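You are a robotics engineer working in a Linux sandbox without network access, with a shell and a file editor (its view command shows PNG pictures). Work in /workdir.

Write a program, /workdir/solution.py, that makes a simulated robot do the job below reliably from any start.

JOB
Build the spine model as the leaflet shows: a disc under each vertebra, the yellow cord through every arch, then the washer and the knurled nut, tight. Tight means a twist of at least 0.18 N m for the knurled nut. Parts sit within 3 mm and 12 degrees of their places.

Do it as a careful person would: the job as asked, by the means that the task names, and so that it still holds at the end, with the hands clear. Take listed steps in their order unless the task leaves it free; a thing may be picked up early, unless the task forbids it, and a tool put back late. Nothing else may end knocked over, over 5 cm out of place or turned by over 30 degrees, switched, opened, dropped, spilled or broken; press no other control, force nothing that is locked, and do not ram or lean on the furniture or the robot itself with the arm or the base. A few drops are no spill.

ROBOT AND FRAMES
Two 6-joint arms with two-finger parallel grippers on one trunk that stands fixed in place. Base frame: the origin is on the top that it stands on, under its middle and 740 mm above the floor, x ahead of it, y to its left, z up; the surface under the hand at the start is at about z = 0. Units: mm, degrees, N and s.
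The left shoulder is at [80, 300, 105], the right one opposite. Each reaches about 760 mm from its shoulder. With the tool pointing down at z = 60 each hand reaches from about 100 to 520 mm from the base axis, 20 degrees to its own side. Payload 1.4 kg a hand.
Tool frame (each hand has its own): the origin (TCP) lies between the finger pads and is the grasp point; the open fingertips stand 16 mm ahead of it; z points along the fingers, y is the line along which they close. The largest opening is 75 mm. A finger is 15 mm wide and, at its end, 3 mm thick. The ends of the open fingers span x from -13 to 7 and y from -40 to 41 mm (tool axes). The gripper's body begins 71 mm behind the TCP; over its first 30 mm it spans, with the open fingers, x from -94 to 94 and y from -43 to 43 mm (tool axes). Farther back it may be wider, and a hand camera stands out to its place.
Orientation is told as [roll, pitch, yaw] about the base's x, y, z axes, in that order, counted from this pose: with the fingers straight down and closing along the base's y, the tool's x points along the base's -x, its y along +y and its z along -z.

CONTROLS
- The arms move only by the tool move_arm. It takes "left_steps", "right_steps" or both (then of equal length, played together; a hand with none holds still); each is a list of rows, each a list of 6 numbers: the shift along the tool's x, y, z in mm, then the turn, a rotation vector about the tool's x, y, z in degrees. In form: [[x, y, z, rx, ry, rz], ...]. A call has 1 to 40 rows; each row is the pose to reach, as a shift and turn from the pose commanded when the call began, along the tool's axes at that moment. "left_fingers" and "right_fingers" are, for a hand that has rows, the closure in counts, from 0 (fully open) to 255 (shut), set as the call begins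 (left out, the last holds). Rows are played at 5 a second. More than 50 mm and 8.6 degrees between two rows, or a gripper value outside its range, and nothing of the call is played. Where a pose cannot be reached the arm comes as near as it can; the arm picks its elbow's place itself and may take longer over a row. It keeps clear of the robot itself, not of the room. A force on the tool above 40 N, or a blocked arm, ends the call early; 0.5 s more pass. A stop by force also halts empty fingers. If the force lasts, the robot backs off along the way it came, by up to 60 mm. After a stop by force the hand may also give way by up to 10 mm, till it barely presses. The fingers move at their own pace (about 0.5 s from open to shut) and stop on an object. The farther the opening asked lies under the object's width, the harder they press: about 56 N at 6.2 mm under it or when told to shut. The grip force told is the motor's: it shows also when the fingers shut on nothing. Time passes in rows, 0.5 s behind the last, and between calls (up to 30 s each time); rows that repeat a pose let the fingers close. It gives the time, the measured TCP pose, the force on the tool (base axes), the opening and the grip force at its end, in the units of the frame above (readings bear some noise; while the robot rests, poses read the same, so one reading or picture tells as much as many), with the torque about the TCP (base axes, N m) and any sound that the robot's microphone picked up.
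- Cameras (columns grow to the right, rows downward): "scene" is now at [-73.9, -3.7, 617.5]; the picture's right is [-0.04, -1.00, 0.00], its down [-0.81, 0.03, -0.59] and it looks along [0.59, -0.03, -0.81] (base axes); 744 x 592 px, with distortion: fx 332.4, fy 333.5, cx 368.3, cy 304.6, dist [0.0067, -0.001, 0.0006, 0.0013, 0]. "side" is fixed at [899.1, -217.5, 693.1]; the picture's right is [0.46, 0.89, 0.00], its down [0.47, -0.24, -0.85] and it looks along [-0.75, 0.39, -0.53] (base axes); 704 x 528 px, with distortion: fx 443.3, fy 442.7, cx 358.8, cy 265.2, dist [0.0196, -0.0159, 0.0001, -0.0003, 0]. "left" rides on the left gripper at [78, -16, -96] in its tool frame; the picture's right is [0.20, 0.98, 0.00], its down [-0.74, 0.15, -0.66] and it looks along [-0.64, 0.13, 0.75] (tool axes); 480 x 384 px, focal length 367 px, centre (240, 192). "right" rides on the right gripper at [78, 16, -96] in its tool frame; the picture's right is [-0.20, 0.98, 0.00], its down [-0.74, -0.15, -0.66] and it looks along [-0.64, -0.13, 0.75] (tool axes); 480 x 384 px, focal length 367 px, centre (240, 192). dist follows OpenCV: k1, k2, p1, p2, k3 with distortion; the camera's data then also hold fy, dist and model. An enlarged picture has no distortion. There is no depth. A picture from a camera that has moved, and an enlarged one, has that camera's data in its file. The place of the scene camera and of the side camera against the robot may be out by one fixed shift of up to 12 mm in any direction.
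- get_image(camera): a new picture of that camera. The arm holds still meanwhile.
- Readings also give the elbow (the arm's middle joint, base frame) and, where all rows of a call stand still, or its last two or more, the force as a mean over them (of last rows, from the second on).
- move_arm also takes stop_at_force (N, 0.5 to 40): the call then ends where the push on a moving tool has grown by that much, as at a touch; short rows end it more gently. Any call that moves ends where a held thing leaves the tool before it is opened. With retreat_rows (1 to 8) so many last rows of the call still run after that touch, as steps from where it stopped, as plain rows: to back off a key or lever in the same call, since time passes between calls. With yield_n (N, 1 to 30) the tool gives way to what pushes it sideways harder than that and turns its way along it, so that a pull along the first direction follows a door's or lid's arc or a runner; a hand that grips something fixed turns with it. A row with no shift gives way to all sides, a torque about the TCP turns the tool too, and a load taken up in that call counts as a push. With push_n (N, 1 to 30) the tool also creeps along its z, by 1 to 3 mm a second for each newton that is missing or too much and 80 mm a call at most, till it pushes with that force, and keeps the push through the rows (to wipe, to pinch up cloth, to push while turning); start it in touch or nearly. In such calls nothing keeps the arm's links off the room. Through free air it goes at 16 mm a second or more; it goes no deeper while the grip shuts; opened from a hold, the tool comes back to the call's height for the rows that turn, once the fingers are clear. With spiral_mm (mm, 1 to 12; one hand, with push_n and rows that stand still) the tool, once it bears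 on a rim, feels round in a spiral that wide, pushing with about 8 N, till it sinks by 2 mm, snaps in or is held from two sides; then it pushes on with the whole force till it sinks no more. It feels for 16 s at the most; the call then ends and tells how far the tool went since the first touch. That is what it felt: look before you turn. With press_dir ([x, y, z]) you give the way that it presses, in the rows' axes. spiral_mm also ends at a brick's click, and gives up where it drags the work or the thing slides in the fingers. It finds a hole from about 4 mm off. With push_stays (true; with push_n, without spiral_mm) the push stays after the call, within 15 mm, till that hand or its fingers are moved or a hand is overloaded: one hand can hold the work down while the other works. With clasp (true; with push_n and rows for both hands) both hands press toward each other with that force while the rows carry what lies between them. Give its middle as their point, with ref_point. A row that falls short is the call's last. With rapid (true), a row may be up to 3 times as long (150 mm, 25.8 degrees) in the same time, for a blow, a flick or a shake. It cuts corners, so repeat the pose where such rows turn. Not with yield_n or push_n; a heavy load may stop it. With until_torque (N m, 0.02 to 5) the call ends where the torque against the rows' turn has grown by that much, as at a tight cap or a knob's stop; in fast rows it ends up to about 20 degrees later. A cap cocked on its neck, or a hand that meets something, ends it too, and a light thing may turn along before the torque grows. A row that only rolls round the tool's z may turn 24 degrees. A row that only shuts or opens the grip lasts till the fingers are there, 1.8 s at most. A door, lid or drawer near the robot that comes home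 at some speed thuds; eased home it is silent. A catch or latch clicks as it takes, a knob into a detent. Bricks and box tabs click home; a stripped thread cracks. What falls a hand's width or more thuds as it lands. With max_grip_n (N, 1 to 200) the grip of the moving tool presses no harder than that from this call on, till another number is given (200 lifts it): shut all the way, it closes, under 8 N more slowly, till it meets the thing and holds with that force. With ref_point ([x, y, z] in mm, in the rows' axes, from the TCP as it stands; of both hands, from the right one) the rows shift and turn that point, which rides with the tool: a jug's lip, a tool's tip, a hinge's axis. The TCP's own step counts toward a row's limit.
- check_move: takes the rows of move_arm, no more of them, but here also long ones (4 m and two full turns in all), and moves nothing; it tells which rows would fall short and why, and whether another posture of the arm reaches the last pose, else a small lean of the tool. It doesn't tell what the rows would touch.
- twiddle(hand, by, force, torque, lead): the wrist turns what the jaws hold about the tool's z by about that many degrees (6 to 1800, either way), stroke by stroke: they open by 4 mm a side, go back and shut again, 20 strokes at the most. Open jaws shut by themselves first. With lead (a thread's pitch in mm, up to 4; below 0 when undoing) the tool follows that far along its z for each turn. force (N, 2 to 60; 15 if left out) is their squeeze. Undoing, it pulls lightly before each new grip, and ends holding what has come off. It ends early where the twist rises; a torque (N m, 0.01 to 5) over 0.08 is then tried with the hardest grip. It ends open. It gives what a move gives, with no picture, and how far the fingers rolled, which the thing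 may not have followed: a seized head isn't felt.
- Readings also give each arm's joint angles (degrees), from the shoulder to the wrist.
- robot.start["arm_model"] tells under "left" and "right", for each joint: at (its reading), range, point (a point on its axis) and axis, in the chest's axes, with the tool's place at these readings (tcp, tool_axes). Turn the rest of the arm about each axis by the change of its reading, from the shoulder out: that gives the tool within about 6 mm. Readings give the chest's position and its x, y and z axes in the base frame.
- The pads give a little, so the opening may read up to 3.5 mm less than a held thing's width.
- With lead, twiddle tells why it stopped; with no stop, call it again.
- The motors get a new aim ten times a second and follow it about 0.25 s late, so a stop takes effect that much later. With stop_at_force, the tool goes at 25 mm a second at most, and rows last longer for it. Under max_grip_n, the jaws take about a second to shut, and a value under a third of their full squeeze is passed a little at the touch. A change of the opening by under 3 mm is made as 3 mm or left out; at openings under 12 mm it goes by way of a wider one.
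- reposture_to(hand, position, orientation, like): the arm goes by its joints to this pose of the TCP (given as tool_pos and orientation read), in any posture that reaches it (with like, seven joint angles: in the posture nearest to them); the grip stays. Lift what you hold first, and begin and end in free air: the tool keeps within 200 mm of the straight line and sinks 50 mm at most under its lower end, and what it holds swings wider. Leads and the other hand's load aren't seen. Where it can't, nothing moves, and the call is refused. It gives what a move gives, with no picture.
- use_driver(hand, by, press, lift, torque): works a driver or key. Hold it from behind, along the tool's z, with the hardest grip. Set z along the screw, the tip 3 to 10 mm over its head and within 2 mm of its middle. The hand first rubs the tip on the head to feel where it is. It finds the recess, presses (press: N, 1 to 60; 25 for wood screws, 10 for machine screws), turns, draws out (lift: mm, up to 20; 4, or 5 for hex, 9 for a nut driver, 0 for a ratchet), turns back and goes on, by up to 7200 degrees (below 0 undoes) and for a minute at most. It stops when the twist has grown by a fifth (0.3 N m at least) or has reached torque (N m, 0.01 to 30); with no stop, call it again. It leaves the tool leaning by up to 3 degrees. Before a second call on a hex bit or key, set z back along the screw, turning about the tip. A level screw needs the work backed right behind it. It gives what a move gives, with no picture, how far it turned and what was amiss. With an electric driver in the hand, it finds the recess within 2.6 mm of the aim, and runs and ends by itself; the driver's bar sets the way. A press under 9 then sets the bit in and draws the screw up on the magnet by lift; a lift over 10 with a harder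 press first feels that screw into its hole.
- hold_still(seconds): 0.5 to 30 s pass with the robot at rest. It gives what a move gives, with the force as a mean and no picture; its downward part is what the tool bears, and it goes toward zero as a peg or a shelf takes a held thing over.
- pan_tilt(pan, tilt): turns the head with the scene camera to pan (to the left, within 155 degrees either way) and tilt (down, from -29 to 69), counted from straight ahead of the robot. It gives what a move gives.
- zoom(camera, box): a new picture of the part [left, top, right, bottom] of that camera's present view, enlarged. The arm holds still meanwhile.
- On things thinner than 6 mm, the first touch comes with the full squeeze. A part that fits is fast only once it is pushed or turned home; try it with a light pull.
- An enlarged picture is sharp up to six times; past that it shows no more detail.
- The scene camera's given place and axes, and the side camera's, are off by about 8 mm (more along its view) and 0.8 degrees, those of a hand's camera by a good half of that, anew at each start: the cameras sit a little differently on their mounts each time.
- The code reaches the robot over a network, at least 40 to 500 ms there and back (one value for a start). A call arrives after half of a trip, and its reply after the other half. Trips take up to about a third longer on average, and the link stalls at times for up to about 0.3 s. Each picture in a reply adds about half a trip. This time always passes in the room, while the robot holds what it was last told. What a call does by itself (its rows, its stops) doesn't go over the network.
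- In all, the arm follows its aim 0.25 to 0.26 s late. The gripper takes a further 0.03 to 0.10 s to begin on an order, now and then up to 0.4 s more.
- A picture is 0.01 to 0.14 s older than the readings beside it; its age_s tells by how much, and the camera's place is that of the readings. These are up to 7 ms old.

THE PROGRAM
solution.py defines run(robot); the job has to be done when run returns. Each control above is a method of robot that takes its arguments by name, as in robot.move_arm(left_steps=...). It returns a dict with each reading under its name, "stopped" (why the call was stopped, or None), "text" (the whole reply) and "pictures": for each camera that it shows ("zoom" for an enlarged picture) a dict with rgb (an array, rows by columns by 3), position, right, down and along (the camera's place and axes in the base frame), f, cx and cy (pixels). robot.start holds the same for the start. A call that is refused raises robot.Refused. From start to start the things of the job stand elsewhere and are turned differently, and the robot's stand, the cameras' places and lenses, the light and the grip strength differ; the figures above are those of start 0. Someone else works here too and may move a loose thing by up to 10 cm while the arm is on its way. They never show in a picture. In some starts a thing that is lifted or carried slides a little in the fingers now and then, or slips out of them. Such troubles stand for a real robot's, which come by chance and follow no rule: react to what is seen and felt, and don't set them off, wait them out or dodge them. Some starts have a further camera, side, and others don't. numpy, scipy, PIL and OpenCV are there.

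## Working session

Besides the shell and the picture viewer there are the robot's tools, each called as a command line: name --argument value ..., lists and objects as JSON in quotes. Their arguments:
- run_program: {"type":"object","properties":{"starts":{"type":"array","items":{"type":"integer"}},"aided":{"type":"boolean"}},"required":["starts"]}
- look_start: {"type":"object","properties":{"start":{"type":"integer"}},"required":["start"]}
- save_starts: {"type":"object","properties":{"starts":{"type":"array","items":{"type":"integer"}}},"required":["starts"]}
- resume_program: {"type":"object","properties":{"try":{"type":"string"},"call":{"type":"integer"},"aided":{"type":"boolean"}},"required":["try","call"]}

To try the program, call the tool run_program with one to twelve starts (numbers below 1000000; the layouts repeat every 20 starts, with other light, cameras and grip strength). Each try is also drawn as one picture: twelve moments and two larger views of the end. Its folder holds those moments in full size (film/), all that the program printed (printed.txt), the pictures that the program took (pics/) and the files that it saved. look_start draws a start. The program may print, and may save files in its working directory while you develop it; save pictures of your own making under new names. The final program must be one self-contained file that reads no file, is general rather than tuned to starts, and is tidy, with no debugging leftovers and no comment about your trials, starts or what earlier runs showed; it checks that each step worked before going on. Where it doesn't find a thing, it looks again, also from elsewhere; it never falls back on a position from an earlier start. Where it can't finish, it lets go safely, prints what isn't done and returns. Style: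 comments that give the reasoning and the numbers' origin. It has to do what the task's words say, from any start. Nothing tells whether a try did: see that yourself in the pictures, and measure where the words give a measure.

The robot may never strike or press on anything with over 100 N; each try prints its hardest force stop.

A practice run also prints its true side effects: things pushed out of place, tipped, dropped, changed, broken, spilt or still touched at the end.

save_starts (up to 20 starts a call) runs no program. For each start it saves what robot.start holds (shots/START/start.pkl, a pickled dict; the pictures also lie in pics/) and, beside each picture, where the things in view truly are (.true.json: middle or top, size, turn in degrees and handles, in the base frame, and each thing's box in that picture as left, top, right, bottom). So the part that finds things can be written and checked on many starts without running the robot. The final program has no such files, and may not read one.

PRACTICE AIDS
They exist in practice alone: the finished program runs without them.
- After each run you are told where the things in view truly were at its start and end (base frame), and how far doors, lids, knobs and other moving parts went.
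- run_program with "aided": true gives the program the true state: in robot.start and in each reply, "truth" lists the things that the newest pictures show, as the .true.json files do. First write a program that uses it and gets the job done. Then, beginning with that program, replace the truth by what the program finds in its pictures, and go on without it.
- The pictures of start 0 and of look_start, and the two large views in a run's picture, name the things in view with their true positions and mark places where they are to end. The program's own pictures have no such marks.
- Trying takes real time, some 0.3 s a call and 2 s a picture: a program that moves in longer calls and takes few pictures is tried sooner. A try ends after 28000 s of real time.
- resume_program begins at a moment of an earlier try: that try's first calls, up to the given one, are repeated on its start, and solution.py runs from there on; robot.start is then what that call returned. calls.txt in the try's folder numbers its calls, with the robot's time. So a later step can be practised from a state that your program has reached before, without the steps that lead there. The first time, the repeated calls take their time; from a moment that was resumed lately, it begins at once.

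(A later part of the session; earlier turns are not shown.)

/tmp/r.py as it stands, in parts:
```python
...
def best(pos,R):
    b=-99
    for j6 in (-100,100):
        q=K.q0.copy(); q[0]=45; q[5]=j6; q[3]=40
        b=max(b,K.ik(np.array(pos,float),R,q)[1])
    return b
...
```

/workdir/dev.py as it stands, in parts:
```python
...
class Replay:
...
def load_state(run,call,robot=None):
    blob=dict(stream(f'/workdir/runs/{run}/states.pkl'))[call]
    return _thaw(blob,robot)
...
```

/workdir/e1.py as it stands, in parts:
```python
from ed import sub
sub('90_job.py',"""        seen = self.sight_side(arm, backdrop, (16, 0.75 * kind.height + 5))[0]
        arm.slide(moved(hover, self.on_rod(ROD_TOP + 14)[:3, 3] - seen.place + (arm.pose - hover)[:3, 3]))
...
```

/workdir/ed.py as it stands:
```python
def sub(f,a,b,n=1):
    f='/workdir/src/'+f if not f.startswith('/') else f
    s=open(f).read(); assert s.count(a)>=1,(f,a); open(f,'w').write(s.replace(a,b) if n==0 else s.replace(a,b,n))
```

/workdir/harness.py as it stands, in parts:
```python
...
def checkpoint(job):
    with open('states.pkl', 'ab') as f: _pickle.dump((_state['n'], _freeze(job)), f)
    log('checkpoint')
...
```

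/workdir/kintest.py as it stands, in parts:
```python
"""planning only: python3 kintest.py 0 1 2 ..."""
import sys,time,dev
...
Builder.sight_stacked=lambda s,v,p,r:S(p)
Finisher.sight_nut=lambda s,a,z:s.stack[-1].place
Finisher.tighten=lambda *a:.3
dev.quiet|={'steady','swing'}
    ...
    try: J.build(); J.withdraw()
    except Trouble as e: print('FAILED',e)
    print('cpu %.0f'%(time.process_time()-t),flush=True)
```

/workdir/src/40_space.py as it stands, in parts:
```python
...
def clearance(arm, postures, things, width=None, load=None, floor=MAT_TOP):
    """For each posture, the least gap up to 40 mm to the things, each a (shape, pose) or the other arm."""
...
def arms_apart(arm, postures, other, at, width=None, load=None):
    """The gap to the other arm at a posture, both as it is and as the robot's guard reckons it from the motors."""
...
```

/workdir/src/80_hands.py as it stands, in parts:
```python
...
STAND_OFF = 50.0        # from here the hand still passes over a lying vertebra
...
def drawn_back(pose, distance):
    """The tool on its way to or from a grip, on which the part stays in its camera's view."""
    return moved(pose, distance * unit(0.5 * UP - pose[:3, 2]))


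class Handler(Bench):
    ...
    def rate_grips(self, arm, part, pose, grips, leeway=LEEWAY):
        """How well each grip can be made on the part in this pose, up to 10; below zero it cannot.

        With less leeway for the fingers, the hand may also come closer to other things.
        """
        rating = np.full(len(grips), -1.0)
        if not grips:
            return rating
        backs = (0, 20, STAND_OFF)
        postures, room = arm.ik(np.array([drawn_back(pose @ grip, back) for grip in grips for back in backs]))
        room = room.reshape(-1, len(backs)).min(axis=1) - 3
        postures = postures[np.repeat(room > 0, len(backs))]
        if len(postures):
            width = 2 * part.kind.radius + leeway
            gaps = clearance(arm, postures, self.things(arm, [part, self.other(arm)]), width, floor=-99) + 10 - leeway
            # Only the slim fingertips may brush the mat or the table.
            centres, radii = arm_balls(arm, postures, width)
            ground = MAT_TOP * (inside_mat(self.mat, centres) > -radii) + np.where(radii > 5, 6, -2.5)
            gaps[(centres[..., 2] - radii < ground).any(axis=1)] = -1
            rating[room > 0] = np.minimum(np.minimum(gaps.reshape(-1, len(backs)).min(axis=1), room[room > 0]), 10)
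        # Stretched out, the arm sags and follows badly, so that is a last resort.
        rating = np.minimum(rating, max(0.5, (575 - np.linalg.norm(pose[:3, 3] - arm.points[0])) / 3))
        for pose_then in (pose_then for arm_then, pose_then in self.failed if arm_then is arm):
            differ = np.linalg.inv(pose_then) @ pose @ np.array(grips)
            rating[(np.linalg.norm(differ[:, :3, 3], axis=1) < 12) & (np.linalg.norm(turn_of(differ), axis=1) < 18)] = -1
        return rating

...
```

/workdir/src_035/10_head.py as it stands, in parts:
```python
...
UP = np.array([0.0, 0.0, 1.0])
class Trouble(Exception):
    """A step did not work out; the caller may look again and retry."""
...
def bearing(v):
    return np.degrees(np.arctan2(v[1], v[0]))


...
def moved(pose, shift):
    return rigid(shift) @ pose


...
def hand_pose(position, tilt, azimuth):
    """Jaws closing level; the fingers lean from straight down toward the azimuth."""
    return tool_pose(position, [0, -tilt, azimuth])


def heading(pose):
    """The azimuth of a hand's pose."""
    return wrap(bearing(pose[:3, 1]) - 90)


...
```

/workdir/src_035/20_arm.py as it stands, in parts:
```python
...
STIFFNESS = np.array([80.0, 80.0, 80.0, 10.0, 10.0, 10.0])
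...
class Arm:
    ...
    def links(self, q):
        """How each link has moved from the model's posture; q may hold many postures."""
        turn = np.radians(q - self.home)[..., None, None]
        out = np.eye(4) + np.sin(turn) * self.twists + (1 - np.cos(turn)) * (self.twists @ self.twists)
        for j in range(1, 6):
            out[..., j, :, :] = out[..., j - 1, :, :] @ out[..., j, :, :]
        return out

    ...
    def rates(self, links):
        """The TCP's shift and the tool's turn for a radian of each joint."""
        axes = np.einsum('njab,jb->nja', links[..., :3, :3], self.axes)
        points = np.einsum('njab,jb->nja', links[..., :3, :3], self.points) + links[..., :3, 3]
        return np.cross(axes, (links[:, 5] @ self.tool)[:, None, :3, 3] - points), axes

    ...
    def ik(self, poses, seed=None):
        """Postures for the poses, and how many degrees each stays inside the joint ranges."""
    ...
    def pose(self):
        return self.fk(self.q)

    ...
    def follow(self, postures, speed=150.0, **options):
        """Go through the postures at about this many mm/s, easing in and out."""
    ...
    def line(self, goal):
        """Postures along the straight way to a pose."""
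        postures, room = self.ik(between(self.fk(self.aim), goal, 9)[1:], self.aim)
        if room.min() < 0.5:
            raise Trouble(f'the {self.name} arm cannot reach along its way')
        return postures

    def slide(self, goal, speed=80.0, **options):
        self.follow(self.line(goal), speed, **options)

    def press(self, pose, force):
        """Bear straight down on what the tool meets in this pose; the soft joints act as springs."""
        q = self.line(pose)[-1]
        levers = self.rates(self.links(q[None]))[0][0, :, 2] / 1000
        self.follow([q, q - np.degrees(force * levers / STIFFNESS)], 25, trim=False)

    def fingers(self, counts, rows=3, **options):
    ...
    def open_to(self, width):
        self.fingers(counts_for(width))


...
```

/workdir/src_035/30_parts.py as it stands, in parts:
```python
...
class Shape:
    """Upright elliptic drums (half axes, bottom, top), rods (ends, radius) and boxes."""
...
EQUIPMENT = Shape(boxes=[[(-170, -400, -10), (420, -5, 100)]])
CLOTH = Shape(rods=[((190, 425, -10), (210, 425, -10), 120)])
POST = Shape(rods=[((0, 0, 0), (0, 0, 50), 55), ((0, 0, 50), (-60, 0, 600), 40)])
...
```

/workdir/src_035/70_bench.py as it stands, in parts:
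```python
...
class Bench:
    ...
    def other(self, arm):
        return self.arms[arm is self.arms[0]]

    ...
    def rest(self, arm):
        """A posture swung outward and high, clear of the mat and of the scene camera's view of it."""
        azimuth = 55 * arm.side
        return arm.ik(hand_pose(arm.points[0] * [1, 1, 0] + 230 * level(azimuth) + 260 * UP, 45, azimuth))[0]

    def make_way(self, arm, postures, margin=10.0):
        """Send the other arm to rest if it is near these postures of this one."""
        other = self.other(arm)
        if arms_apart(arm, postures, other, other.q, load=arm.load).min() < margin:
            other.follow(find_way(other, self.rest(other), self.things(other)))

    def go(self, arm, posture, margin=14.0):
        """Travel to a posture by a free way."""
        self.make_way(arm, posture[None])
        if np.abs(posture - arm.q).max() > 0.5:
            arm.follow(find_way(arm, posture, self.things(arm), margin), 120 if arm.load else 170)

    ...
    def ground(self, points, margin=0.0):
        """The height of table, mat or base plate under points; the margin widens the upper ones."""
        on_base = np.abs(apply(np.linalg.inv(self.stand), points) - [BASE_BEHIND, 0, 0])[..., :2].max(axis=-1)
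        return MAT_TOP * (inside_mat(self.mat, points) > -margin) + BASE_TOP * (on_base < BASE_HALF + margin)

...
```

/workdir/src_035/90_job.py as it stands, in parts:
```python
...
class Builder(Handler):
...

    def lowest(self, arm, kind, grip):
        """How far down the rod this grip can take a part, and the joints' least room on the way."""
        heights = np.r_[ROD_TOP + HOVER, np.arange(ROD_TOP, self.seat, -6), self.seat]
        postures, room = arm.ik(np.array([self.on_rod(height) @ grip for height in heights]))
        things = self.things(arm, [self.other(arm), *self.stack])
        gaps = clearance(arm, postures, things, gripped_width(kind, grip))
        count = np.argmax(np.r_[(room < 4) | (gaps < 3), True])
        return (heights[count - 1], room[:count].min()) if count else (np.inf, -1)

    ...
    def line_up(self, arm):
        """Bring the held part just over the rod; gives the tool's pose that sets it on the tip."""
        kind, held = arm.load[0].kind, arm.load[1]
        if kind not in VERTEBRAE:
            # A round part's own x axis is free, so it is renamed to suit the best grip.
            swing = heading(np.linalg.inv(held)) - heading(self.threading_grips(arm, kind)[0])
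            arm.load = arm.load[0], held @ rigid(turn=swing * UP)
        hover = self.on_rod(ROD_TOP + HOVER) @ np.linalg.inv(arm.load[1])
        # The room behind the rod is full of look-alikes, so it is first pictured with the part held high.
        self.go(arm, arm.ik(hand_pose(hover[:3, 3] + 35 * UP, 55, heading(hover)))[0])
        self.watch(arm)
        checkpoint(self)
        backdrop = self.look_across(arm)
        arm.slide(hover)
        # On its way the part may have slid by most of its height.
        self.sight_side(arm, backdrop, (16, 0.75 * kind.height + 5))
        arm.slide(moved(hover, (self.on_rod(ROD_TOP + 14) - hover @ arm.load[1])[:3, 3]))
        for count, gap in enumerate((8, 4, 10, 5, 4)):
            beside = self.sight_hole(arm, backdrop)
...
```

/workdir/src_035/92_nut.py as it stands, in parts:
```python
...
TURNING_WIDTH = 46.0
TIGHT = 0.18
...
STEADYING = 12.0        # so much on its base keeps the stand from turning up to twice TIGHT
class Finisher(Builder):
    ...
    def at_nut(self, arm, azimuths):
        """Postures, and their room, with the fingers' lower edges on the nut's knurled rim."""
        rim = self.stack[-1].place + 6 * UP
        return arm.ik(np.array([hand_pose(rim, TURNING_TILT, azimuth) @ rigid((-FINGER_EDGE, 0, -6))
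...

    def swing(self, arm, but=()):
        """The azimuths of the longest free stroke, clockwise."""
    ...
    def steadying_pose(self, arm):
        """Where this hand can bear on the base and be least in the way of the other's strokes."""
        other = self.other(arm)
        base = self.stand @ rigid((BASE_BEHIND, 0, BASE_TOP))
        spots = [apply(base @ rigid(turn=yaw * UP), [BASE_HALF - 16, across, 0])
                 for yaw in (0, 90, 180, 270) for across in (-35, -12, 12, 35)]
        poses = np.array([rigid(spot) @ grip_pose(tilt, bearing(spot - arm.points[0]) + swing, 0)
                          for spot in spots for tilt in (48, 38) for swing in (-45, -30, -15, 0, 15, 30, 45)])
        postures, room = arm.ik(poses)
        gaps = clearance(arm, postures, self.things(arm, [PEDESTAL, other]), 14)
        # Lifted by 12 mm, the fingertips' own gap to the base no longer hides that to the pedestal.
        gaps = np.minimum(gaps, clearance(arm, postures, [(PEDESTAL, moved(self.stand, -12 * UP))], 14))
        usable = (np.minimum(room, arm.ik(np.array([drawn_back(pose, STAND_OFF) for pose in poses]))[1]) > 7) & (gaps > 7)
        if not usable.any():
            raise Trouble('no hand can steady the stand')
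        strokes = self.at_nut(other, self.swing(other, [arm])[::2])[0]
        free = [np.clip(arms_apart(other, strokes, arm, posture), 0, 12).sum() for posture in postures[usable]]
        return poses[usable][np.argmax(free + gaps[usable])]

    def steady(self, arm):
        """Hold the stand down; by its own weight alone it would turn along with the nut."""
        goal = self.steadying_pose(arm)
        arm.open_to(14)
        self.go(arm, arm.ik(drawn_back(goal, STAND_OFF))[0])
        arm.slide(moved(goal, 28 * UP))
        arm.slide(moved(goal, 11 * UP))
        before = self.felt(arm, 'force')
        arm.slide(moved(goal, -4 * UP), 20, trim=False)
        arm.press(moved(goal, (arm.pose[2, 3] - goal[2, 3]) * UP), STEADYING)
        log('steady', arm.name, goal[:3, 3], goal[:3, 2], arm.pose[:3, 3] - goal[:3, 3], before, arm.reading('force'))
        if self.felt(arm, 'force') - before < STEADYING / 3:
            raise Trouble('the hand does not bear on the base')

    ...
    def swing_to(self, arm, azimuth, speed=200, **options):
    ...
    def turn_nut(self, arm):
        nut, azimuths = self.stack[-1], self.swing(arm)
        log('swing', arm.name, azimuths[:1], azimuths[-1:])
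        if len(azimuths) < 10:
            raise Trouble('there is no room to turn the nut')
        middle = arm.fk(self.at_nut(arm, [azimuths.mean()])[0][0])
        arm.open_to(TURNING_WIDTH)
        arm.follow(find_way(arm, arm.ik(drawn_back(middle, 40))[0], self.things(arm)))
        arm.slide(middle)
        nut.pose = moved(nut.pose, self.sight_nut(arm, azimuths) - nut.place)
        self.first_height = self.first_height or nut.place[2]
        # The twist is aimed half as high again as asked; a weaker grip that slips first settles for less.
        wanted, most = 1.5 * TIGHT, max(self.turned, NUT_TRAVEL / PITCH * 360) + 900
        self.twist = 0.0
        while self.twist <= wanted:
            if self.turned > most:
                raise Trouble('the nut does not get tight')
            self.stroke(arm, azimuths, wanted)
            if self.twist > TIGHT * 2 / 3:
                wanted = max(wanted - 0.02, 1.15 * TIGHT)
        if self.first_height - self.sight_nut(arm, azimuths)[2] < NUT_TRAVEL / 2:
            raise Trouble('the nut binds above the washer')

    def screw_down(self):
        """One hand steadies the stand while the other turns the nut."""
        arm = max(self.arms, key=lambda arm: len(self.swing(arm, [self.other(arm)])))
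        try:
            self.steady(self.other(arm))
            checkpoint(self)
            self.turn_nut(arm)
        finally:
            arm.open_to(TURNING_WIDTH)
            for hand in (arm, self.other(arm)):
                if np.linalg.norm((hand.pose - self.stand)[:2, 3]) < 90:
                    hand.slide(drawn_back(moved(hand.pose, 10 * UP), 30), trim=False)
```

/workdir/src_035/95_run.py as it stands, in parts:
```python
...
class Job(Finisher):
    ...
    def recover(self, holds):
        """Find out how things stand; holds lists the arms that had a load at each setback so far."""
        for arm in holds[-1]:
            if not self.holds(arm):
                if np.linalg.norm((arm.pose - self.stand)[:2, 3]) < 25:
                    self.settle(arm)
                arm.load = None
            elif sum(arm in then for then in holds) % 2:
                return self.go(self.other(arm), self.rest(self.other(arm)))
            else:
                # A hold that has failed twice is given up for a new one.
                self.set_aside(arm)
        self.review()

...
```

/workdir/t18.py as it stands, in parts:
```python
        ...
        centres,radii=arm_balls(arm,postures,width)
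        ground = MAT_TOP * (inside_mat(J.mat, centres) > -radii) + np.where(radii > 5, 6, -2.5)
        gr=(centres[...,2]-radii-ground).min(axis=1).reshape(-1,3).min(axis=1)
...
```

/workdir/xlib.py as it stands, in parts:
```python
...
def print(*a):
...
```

```bash
cd /workdir && ./py '
C=[c for c in stream("runs/035_start69/replay.pkl") if "refused" not in c[2]]
for n in list(range(458,472))+list(range(526,545)):
    name,kw,r=C[n]; st=kw.get("left_steps",[])
    print(n,name,len(st),{k:v for k,v in kw.items() if "steps" not in k},"dt %.1f"%(r["clock"]-C[n-1][2]["clock"]) if "clock" in r and "clock" in C[n-1][2] else "", "wall %.0f"%(r["wall"]-C[n-1][2]["wall"]), r.get("left_joint angles"), r.get("left_force"), r.get("left_torque"))
'
```

```text
458 move_arm 12 {}  wall 44 [73.3, 14.7, 0.0, 75.0, 78.0, 158.4, 79.8] [0.8, 3.4, -2.5] [-0.04, 0.01, -0.03]
459 zoom 0 {'camera': 'left', 'box': [137, 58, 354, 231]}  wall 5 None None None
460 move_arm 1 {}  wall 15 [73.4, 15.0, 0.0, 74.4, 76.8, 158.7, 79.2] [-0.8, 0.3, 0.0] [0.01, 0.02, 0.06]
461 move_arm 2 {'left_fingers': 255, 'max_grip_n': 12} dt 2.6 wall 33 [73.4, 15.2, 0.0, 74.6, 78.0, 159.1, 78.4] [1.6, 1.0, -0.4] [-0.08, 0.03, -0.01]
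462 move_arm 22 {} dt 5.1 wall 60 [28.8, 13.4, 0.0, 76.9, 74.7, 17.4, -77.0] [-4.6, -4.3, -3.7] [0.0, 0.06, 0.02]
463 move_arm 3 {'left_fingers': 97} dt 1.6 wall 21 [28.5, 13.8, 0.0, 76.1, 76.4, 16.9, -77.7] [-2.9, -1.1, -1.7] [0.02, -0.02, 0.03]
464 move_arm 22 {} dt 5.1 wall 66 [73.5, 14.4, 0.0, 75.4, 77.8, 158.4, 79.4] [0.4, 2.8, -1.1] [-0.02, 0.03, -0.02]
465 move_arm 2 {'left_fingers': 255, 'max_grip_n': 12} dt 2.6 wall 32 [73.5, 14.6, 0.0, 75.2, 78.0, 158.5, 80.3] [1.9, 2.5, -0.1] [0.03, 0.09, 0.03]
466 move_arm 22 {} dt 5.1 wall 55 [28.6, 14.1, 0.0, 75.9, 76.4, 17.6, -77.5] [-3.9, -1.4, -2.9] [0.01, 0.05, -0.01]
467 move_arm 3 {'left_fingers': 97} dt 1.5 wall 21 [28.6, 14.1, 0.0, 75.9, 76.4, 17.6, -77.6] [-2.4, 0.4, -1.5] [0.01, -0.04, 0.02]
468 move_arm 22 {} dt 5.2 wall 63 [73.2, 14.4, 0.0, 75.3, 76.6, 158.4, 79.3] [0.5, 2.4, -1.4] [-0.04, -0.04, -0.06]
469 move_arm 2 {'left_fingers': 255, 'max_grip_n': 12} dt 2.8 wall 36 [73.3, 14.7, 0.0, 74.8, 78.0, 158.5, 79.9] [1.5, 1.6, 0.7] [0.04, 0.09, 0.05]
470 move_arm 22 {} dt 5.2 wall 55 [28.7, 14.5, 0.0, 75.3, 77.0, 17.5, -77.5] [-4.1, -0.1, -3.4] [0.01, -0.07, 0.08]
471 move_arm 3 {'left_fingers': 97} dt 1.5 wall 20 [28.7, 14.5, 0.0, 75.3, 77.1, 17.4, -77.9] [-1.9, -0.5, -1.7] [0.01, 0.03, 0.01]
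526 move_arm 22 {} dt 5.1 wall 50 [29.1, 14.3, 0.0, 77.1, 75.1, 16.6, -77.7] [-3.1, -4.5, -2.8] [0.04, 0.03, -0.06]
527 move_arm 3 {'left_fingers': 97} dt 1.6 wall 11 [28.5, 14.3, 0.0, 77.1, 74.9, 16.6, -77.6] [0.0, 0.3, -1.3] [-0.02, 0.0, 0.0]
528 move_arm 22 {} dt 5.1 wall 33 [73.4, 14.5, 0.0, 76.5, 76.5, 158.5, 79.8] [1.3, 2.8, -2.3] [-0.01, 0.04, -0.03]
529 move_arm 5 {} dt 1.9 wall 12 [72.8, 4.1, 0.0, 91.4, 51.0, 155.9, 57.4] [-1.4, -2.6, 1.6] [0.06, -0.04, 0.07]
530 hold_still 0 {'seconds': 0.5} dt 1.2 wall 7 [72.8, 3.9, 0.0, 91.6, 50.8, 155.7, 57.1] [-0.1, -2.5, 0.6] [0.02, -0.02, 0.01]
531 hold_still 0 {'seconds': 0.5} dt 1.3 wall 6 [72.8, 3.9, 0.0, 91.6, 50.8, 155.7, 57.1] [-0.9, -1.9, 0.6] [0.01, 0.0, 0.02]
532 hold_still 0 {'seconds': 0.5} dt 1.3 wall 7 [72.8, 3.9, 0.0, 91.6, 50.8, 155.7, 57.1] [-0.6, -2.5, 0.0] [0.02, 0.05, 0.01]
533 hold_still 0 {'seconds': 0.5} dt 1.3 wall 7 [72.8, 3.9, 0.0, 91.6, 50.8, 155.7, 57.1] [-0.3, -1.4, 0.7] [-0.01, -0.01, 0.03]
534 move_arm 2 {'left_fingers': 255, 'max_grip_n': 200} dt 1.3 wall 11 [72.7, 3.9, 0.0, 91.5, 51.6, 156.0, 57.6] [-1.7, -1.0, 1.0] [-0.05, -0.02, 0.08]
535 move_arm 6 {} dt 2.0 wall 21 [70.0, -9.8, 0.0, 109.4, 22.4, 142.9, 29.9] [-1.1, -4.7, 1.9] [0.13, 0.01, 0.38]
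536 hold_still 0 {'seconds': 0.5} dt 1.2 wall 14 [70.0, -9.9, 0.0, 109.5, 22.3, 142.8, 29.8] [-2.6, -1.1, -0.1] [-0.23, -0.01, 0.26]
537 hold_still 0 {'seconds': 0.5} dt 1.2 wall 13 [69.9, -9.9, 0.0, 109.5, 22.3, 142.7, 29.8] [-2.5, -0.4, 0.9] [-0.19, 0.0, 0.17]
538 hold_still 0 {'seconds': 0.5} dt 1.2 wall 13 [69.9, -9.9, 0.0, 109.5, 22.3, 142.6, 29.7] [-2.3, 0.3, 0.7] [-0.19, 0.01, 0.14]
539 hold_still 0 {'seconds': 0.5} dt 1.3 wall 14 [69.8, -9.9, 0.0, 109.5, 22.3, 142.4, 29.7] [-1.4, -1.1, 0.0] [-0.3, 0.03, 0.11]
540 move_arm 4 {} dt 1.5 wall 18 [67.8, -14.3, 0.0, 114.6, 15.2, 134.8, 22.3] [-2.4, -1.5, 1.4] [-0.02, 0.16, 0.44]
541 hold_still 0 {'seconds': 0.5} dt 1.3 wall 13 [67.8, -14.3, 0.0, 114.6, 15.3, 134.7, 22.2] [-2.7, 0.2, 1.1] [-0.17, 0.03, 0.19]
542 hold_still 0 {'seconds': 0.5} dt 1.3 wall 13 [67.7, -14.3, 0.0, 114.6, 15.3, 134.6, 22.2] [-1.3, -2.3, 1.3] [-0.07, 0.0, 0.2]
543 hold_still 0 {'seconds': 0.5} dt 1.2 wall 13 [67.7, -14.3, 0.0, 114.6, 15.3, 134.5, 22.1] [-0.4, -0.7, 1.1] [-0.17, 0.03, 0.1]
544 hold_still 0 {'seconds': 0.5} dt 1.3 wall 13 [67.6, -14.4, 0.0, 114.6, 15.3, 134.4, 22.0] [0.4, -0.3, 1.4] [-0.16, 0.02, 0.13]
```

```bash
cd /workdir && cat ed.py && python3 - <<'E'
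from ed import sub
sub('20_arm.py','''    def press(self, pose, force):
        """Bear straight down on what the tool meets in this pose; the soft joints act as springs."""
        q = self.line(pose)[-1]
        levers = self.rates(self.links(q[None]))[0][0, :, 2] / 1000
        self.follow([q, q - np.degrees(force * levers / STIFFNESS)], 25, trim=False)
''','''    def pressing(self, postures, force):
        """The aims that bear straight down on what the tool meets in these postures; the joints act as springs."""
        levers = self.rates(self.links(postures))[0][..., 2] / 1000
        return postures - np.degrees(force * levers / STIFFNESS)
''')
sub('92_nut.py','''        arm.press(moved(goal, (arm.pose[2, 3] - goal[2, 3]) * UP), STEADYING)
''','''        touching = arm.line(moved(goal, (arm.pose[2, 3] - goal[2, 3]) * UP))[-1:]
        arm.follow(np.vstack([touching, arm.pressing(touching, STEADYING)]), 25, trim=False)
''')
E
cat > t20.py <<'E'
from dev import *
import re
for s in (61,62,64,65,67,69,70,76,78):
    run=f'035_start{s}'
    n=[int(l[1:].split()[0]) for l in open(f'runs/{run}/out.txt') if ' seated nut' in l][-1]
    J=load_state(run,n,Replay(run))
    arm=max(J.arms, key=lambda arm: len(J.swing(arm, [J.other(arm)]))); o=J.other(arm)
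    p=J.steadying_pose(o); q=o.ik(p)[0]
    print(s,o.name,p[:3,3],p[:3,2],q,'guard gap by force',[clearance(o,o.pressing(q[None],f),[],14,floor=-999)[0].round(1) for f in (0,6,10,11,12,13)])
E
python3 t20.py
```

```text
def sub(f,a,b,n=1):
    f='/workdir/src/'+f if not f.startswith('/') else f
    s=open(f).read(); assert s.count(a)>=1,(f,a); open(f,'w').write(s.replace(a,b) if n==0 else s.replace(a,b,n))
61 right [294.62 -70.43  37.91] [ 0.38  0.64 -0.67] [ 38.37 -10.92 145.95  -1.    74.32 -14.64] guard gap by force [np.float64(40.0), np.float64(40.0), np.float64(40.0), np.float64(40.0), np.float64(39.2), np.float64(35.9)]
62 right [286.07 -33.11  37.91] [ 0.48  0.57 -0.67] [ 49.71  -6.97 143.27  -4.29  90.     0.  ] guard gap by force [np.float64(40.0), np.float64(32.1), np.float64(14.6), np.float64(10.4), np.float64(6.2), np.float64(2.1)]
64 left [299.49  69.55  37.91] [ 0.   -0.74 -0.67] [ 29.68  -0.28 133.06  18.27  49.9  -49.32] guard gap by force [np.float64(40.0), np.float64(40.0), np.float64(40.0), np.float64(40.0), np.float64(40.0), np.float64(40.0)]
65 right [238.11 -34.11  37.91] [ 0.41  0.62 -0.67] [ 56.18 -14.49 149.03  -2.55  90.     0.01] guard gap by force [np.float64(23.9), np.float64(-2.9), np.float64(-19.4), np.float64(-22.0), np.float64(-24.6), np.float64(-27.2)]
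67 right [278.02 -47.24  37.91] [ 0.49  0.56 -0.67] [ 49.22 -10.84 146.44  -3.6   90.     0.  ] guard gap by force [np.float64(40.0), np.float64(32.7), np.float64(16.1), np.float64(12.2), np.float64(8.5), np.float64(5.1)]
69 right [293.45 -43.82  37.91] [ 0.5   0.55 -0.67] [ 47.67  -7.75 143.92  -4.17  90.    -0.  ] guard gap by force [np.float64(40.0), np.float64(33.8), np.float64(20.4), np.float64(17.2), np.float64(14.1), np.float64(10.9)]
70 right [283.45 -82.52  37.91] [ 0.38  0.64 -0.67] [ 37.8  -15.19 149.03   0.27  73.99 -14.98] guard gap by force [np.float64(40.0), np.float64(40.0), np.float64(34.2), np.float64(30.9), np.float64(27.5), np.float64(24.2)]
76 right [324.27 -76.78  37.91] [ 0.42  0.61 -0.67] [ 34.61  -6.66 142.51  -1.91  74.63 -14.33] guard gap by force [np.float64(40.0), np.float64(40.0), np.float64(40.0), np.float64(40.0), np.float64(40.0), np.float64(40.0)]
78 right [318.13  11.8   37.91] [ 0.31  0.68 -0.67] [ 45.85   6.12 129.87  -2.26  75.43 -13.53] guard gap by force [np.float64(40.0), np.float64(40.0), np.float64(40.0), np.float64(40.0), np.float64(40.0), np.float64(40.0)]
```

```bash
cd /workdir && python3 - <<'E'
from ed import sub
sub('92_nut.py','''        usable = (np.minimum(room, arm.ik(np.array([drawn_back(pose, STAND_OFF) for pose in poses]))[1]) > 7) & (gaps > 7)
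        if not usable.any():
            raise Trouble('no hand can steady the stand')
        strokes = self.at_nut(other, self.swing(other, [arm])[::2])[0]
        free = [np.clip(arms_apart(other, strokes, arm, posture), 0, 12).sum() for posture in postures[usable]]
        return poses[usable][np.argmax(free + gaps[usable])]
''','''        room = np.minimum(room, arm.ik(np.array([drawn_back(pose, STAND_OFF) for pose in poses]))[1])
        # To press, the hand is aimed some 80 mm into the table, and the robot's guard goes by that aim.
        allowed = clearance(arm, arm.pressing(postures, STEADYING), [], 14, floor=-999) > 0
        usable = (room > 7) & (gaps > 7) & allowed
        if not usable.any():
            raise Trouble('no hand can steady the stand')
        strokes = self.at_nut(other, self.swing(other, [arm])[::2])[0]
        free = [np.clip(arms_apart(other, strokes, arm, posture), 0, 12).sum() for posture in postures[usable]]
        # After a setback it takes one of the next best.
        return poses[usable][np.argsort(-(free + gaps[usable]))[2 * self.setbacks % usable.sum()]]
''')
sub('92_nut.py','''        # The twist is aimed half as high again as asked; a weaker grip that slips first settles for less.
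        wanted, most = 1.5 * TIGHT,''','''        # The twist is read to about 0.05 N m, so the aim is well above what is asked; a weak grip settles for less.
        wanted, most = 1.7 * TIGHT,''')
sub('92_nut.py','''wanted = max(wanted - 0.02, 1.15 * TIGHT)''','''wanted = max(wanted - 0.025, 1.15 * TIGHT)''')
sub('92_nut.py','''    def screw_down(self):
        """One hand steadies the stand while the other turns the nut."""
        arm = max(self.arms, key=lambda arm: len(self.swing(arm, [self.other(arm)])))
        try:
            self.steady(self.other(arm))
            checkpoint(self)
            self.turn_nut(arm)
        finally:
            arm.open_to(TURNING_WIDTH)
            for hand in (arm, self.other(arm)):
                if np.linalg.norm((hand.pose - self.stand)[:2, 3]) < 90:
                    hand.slide(drawn_back(moved(hand.pose, 10 * UP), 30), trim=False)
''','''    def come_away(self, arm):
        """Draw back the turning hand, which has room for that in the middle of its swing, and then the other."""
        with suppress(Trouble):
            arm.open_to(TURNING_WIDTH)
            if self.off_axis(arm) < 25:
                self.swing_to(arm, bearing(self.stand[:3, 3] - arm.points[0]))
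        for hand in (arm, self.other(arm)):
            with suppress(Trouble):
                if self.off_axis(hand) < 90:
                    hand.slide(drawn_back(moved(hand.pose, 10 * UP), 30), trim=False)

    def screw_down(self):
        """One hand steadies the stand while the other turns the nut."""
        arm = max(self.arms, key=lambda arm: len(self.swing(arm, [self.other(arm)])))
        try:
            self.steady(self.other(arm))
            checkpoint(self)
            self.turn_nut(arm)
        finally:
            self.come_away(arm)
''')
sub('90_job.py','''    def lowest(self, arm, kind, grip):''','''    def off_axis(self, arm):
        return np.linalg.norm((arm.pose - self.stand)[:2, 3])

    def lowest(self, arm, kind, grip):''')
sub('95_run.py','np.linalg.norm((arm.pose - self.stand)[:2, 3]) < 25','self.off_axis(arm) < 25')
sub('90_job.py','''        self.go(arm, arm.ik(hand_pose(hover[:3, 3] + 35 * UP, 55, heading(hover)))[0])
''','''        high = arm.ik(hand_pose(hover[:3, 3] + 35 * UP, 55, heading(hover)))[0]
        # The other hand must not be shut in under this one.
        self.make_way(arm, high[None], 45)
        self.go(arm, high)
''')
sub('80_hands.py','''            gaps[(centres[..., 2] - radii < ground).any(axis=1)] = -1
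''','''            # Far out, heights are measured a few mm off; a part that seems sunk takes its ground along.
            sunk = max(0, self.ground(pose[:3, 3], -25) - pose[2, 3])
            gaps[(centres[..., 2] - radii < ground - sunk).any(axis=1)] = -1
''')
sub('30_parts.py','''CLOTH = Shape(rods=[((190, 425, -10), (210, 425, -10), 120)])''','''CLOTH = Shape(rods=[((175, 380, -10), (225, 380, -10), 75), ((160, 430, -10), (240, 430, -10), 85)])''')
s=open('kintest.py').read()
s=s.replace("Finisher.sight_nut=lambda s,a,z:s.stack[-1].place\n","").replace("Finisher.tighten=lambda *a:.3","Finisher.tighten=lambda *a:.35")
s=s.replace("    except Trouble as e: print('FAILED',e)\n","    except Trouble as e: print('FAILED',e)\n    if max(np.abs(a.q-J.rest(a)).max() for a in J.arms)>1: print('NOT AT REST')\n")
open('kintest.py','w').write(s)
E
sed -i 's/ground = MAT_TOP \* (inside_mat(J.mat, centres) > -radii) + np.where(radii > 5, 6, -2.5)/& + min(0,part.place[2])/' t18.py; python3 t18.py | head -22
./py '
ims=[]
for s in (60,61,62,64,65,67,69,70,73,74,76,78):
    run=f"035_start{s}"; R=Replay(run); n=stream(f"runs/{run}/states.pkl")[0][0]; J=load_state(run,n,R)
    vs=[View(J.scene,decode(c[2])["pictures"]["zoom"]) for c in R.calls[1:14] if c[0]=="zoom"][:6]
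    X,Y=np.meshgrid(np.arange(360,40,-1.),np.arange(580,260,-1.),indexing="ij")
    P=apply(J.mat,np.c_[X.ravel(),Y.ravel(),0*X.ravel()+0])
    v=vs[5]; uv=v.project(P) if hasattr(v,"project") else None
    im=cv2.remap(v.rgb,*uv[:,:2].T.reshape(2,320,320).astype(np.float32),1)[:,:,::-1].copy()
    d=CLOTH.distance(np.c_[X.ravel(),Y.ravel(),0*X.ravel()]).reshape(320,320); im[np.abs(d)<0.7]=(0,0,255); ims.append(im)
mont(ims,"/tmp/a.png",6,300)
'
```

```text
035_start60 [530.43 332.93  -3.95] 0.0 in mat frame [243.12 238.18 -13.92] leaflet [ 61.61 263.01  -3.92] 1
 offset [ 0.18  0.49 -0.86  0.75 -2.22  0.66]
   14 tilt 45 az 330 room,post,cloth,equip,leaflet,rod,cord,ped,ground [55.6 36.   5.  36.   3.2 36.  36.  36.   3.4]
   14 tilt 45 az 340 room,post,cloth,equip,leaflet,rod,cord,ped,ground [59.  36.  14.1 36.  -1.5 36.  36.  36.  -2.6]
   14 tilt 15 az 60 room,post,cloth,equip,leaflet,rod,cord,ped,ground [14.1 36.  22.8 36.  -2.9 36.  36.  36.   3.1]
   14 tilt 15 az 70 room,post,cloth,equip,leaflet,rod,cord,ped,ground [10.6 36.  23.5 36.  -2.9 36.  36.  36.   3.1]
   14 tilt 45 az 0 room,post,cloth,equip,leaflet,rod,cord,ped,ground [54.1 36.  22.9 36.  -3.1 36.  36.  36.  -2.6]
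   7 tilt 45 az 330 room,post,cloth,equip,leaflet,rod,cord,ped,ground [55.6 43.  12.  43.  11.7 43.  43.  43.   3.4]
   7 tilt 30 az 0 room,post,cloth,equip,leaflet,rod,cord,ped,ground [51.7 43.  37.2 43.   7.  43.  43.  43.   3.3]
   7 tilt 30 az 10 room,post,cloth,equip,leaflet,rod,cord,ped,ground [51.6 43.  39.9 43.   5.4 43.  43.  43.   3.3]
   7 tilt 15 az 30 room,post,cloth,equip,leaflet,rod,cord,ped,ground [21.7 43.  37.9 43.   4.7 43.  43.  43.   3.1]
   7 tilt 15 az 60 room,post,cloth,equip,leaflet,rod,cord,ped,ground [14.1 43.  31.6 43.   4.1 43.  43.  43.   3.1]
035_start73 [609.69 304.89  -4.66] 0.0 in mat frame [271.62 269.81 -14.68] leaflet [ 87.72 257.94  -4.68] 0
 offset [-1.39  0.82 -0.46  5.19  1.25  1.99]
   14 tilt 45 az 350 room,post,cloth,equip,leaflet,rod,cord,ped,ground [71.7 36.  -6.1 36.  -6.5 36.  36.  36.  -2.6]
   14 tilt 45 az 0 room,post,cloth,equip,leaflet,rod,cord,ped,ground [72.9 36.  -3.3 36.  -7.  36.  36.  36.  -2.6]
   14 tilt 30 az 0 room,post,cloth,equip,leaflet,rod,cord,ped,ground [41.4 36.   3.5 36.  -7.4 36.  36.  36.   3.3]
   14 tilt 45 az 340 room,post,cloth,equip,leaflet,rod,cord,ped,ground [65.8 36.  -7.6 36.  -4.3 36.  36.  36.   3.4]
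   14 tilt 30 az 350 room,post,cloth,equip,leaflet,rod,cord,ped,ground [40.5 36.   3.7 36.  -9.4 36.  36.  36.   3.3]
   7 tilt 30 az 0 room,post,cloth,equip,leaflet,rod,cord,ped,ground [41.4 43.  13.3 43.   3.1 43.  43.  43.   3.3]
   7 tilt 30 az 350 room,post,cloth,equip,leaflet,rod,cord,ped,ground [40.5 43.  13.1 43.   0.9 43.  43.  43.   3.3]
   7 tilt 45 az 340 room,post,cloth,equip,leaflet,rod,cord,ped,ground [65.8 43.  -0.6 43.   5.9 43.  43.  43.   3.4]Traceback (most recent call last):
  File "<string>", line 10, in <module>
    im=cv2.remap(v.rgb,*uv[:,:2].T.reshape(2,320,320).astype(np.float32),1)[:,:,::-1].copy()
                        ~~^^^^^^
TypeError: 'NoneType' object is not subscriptable
```

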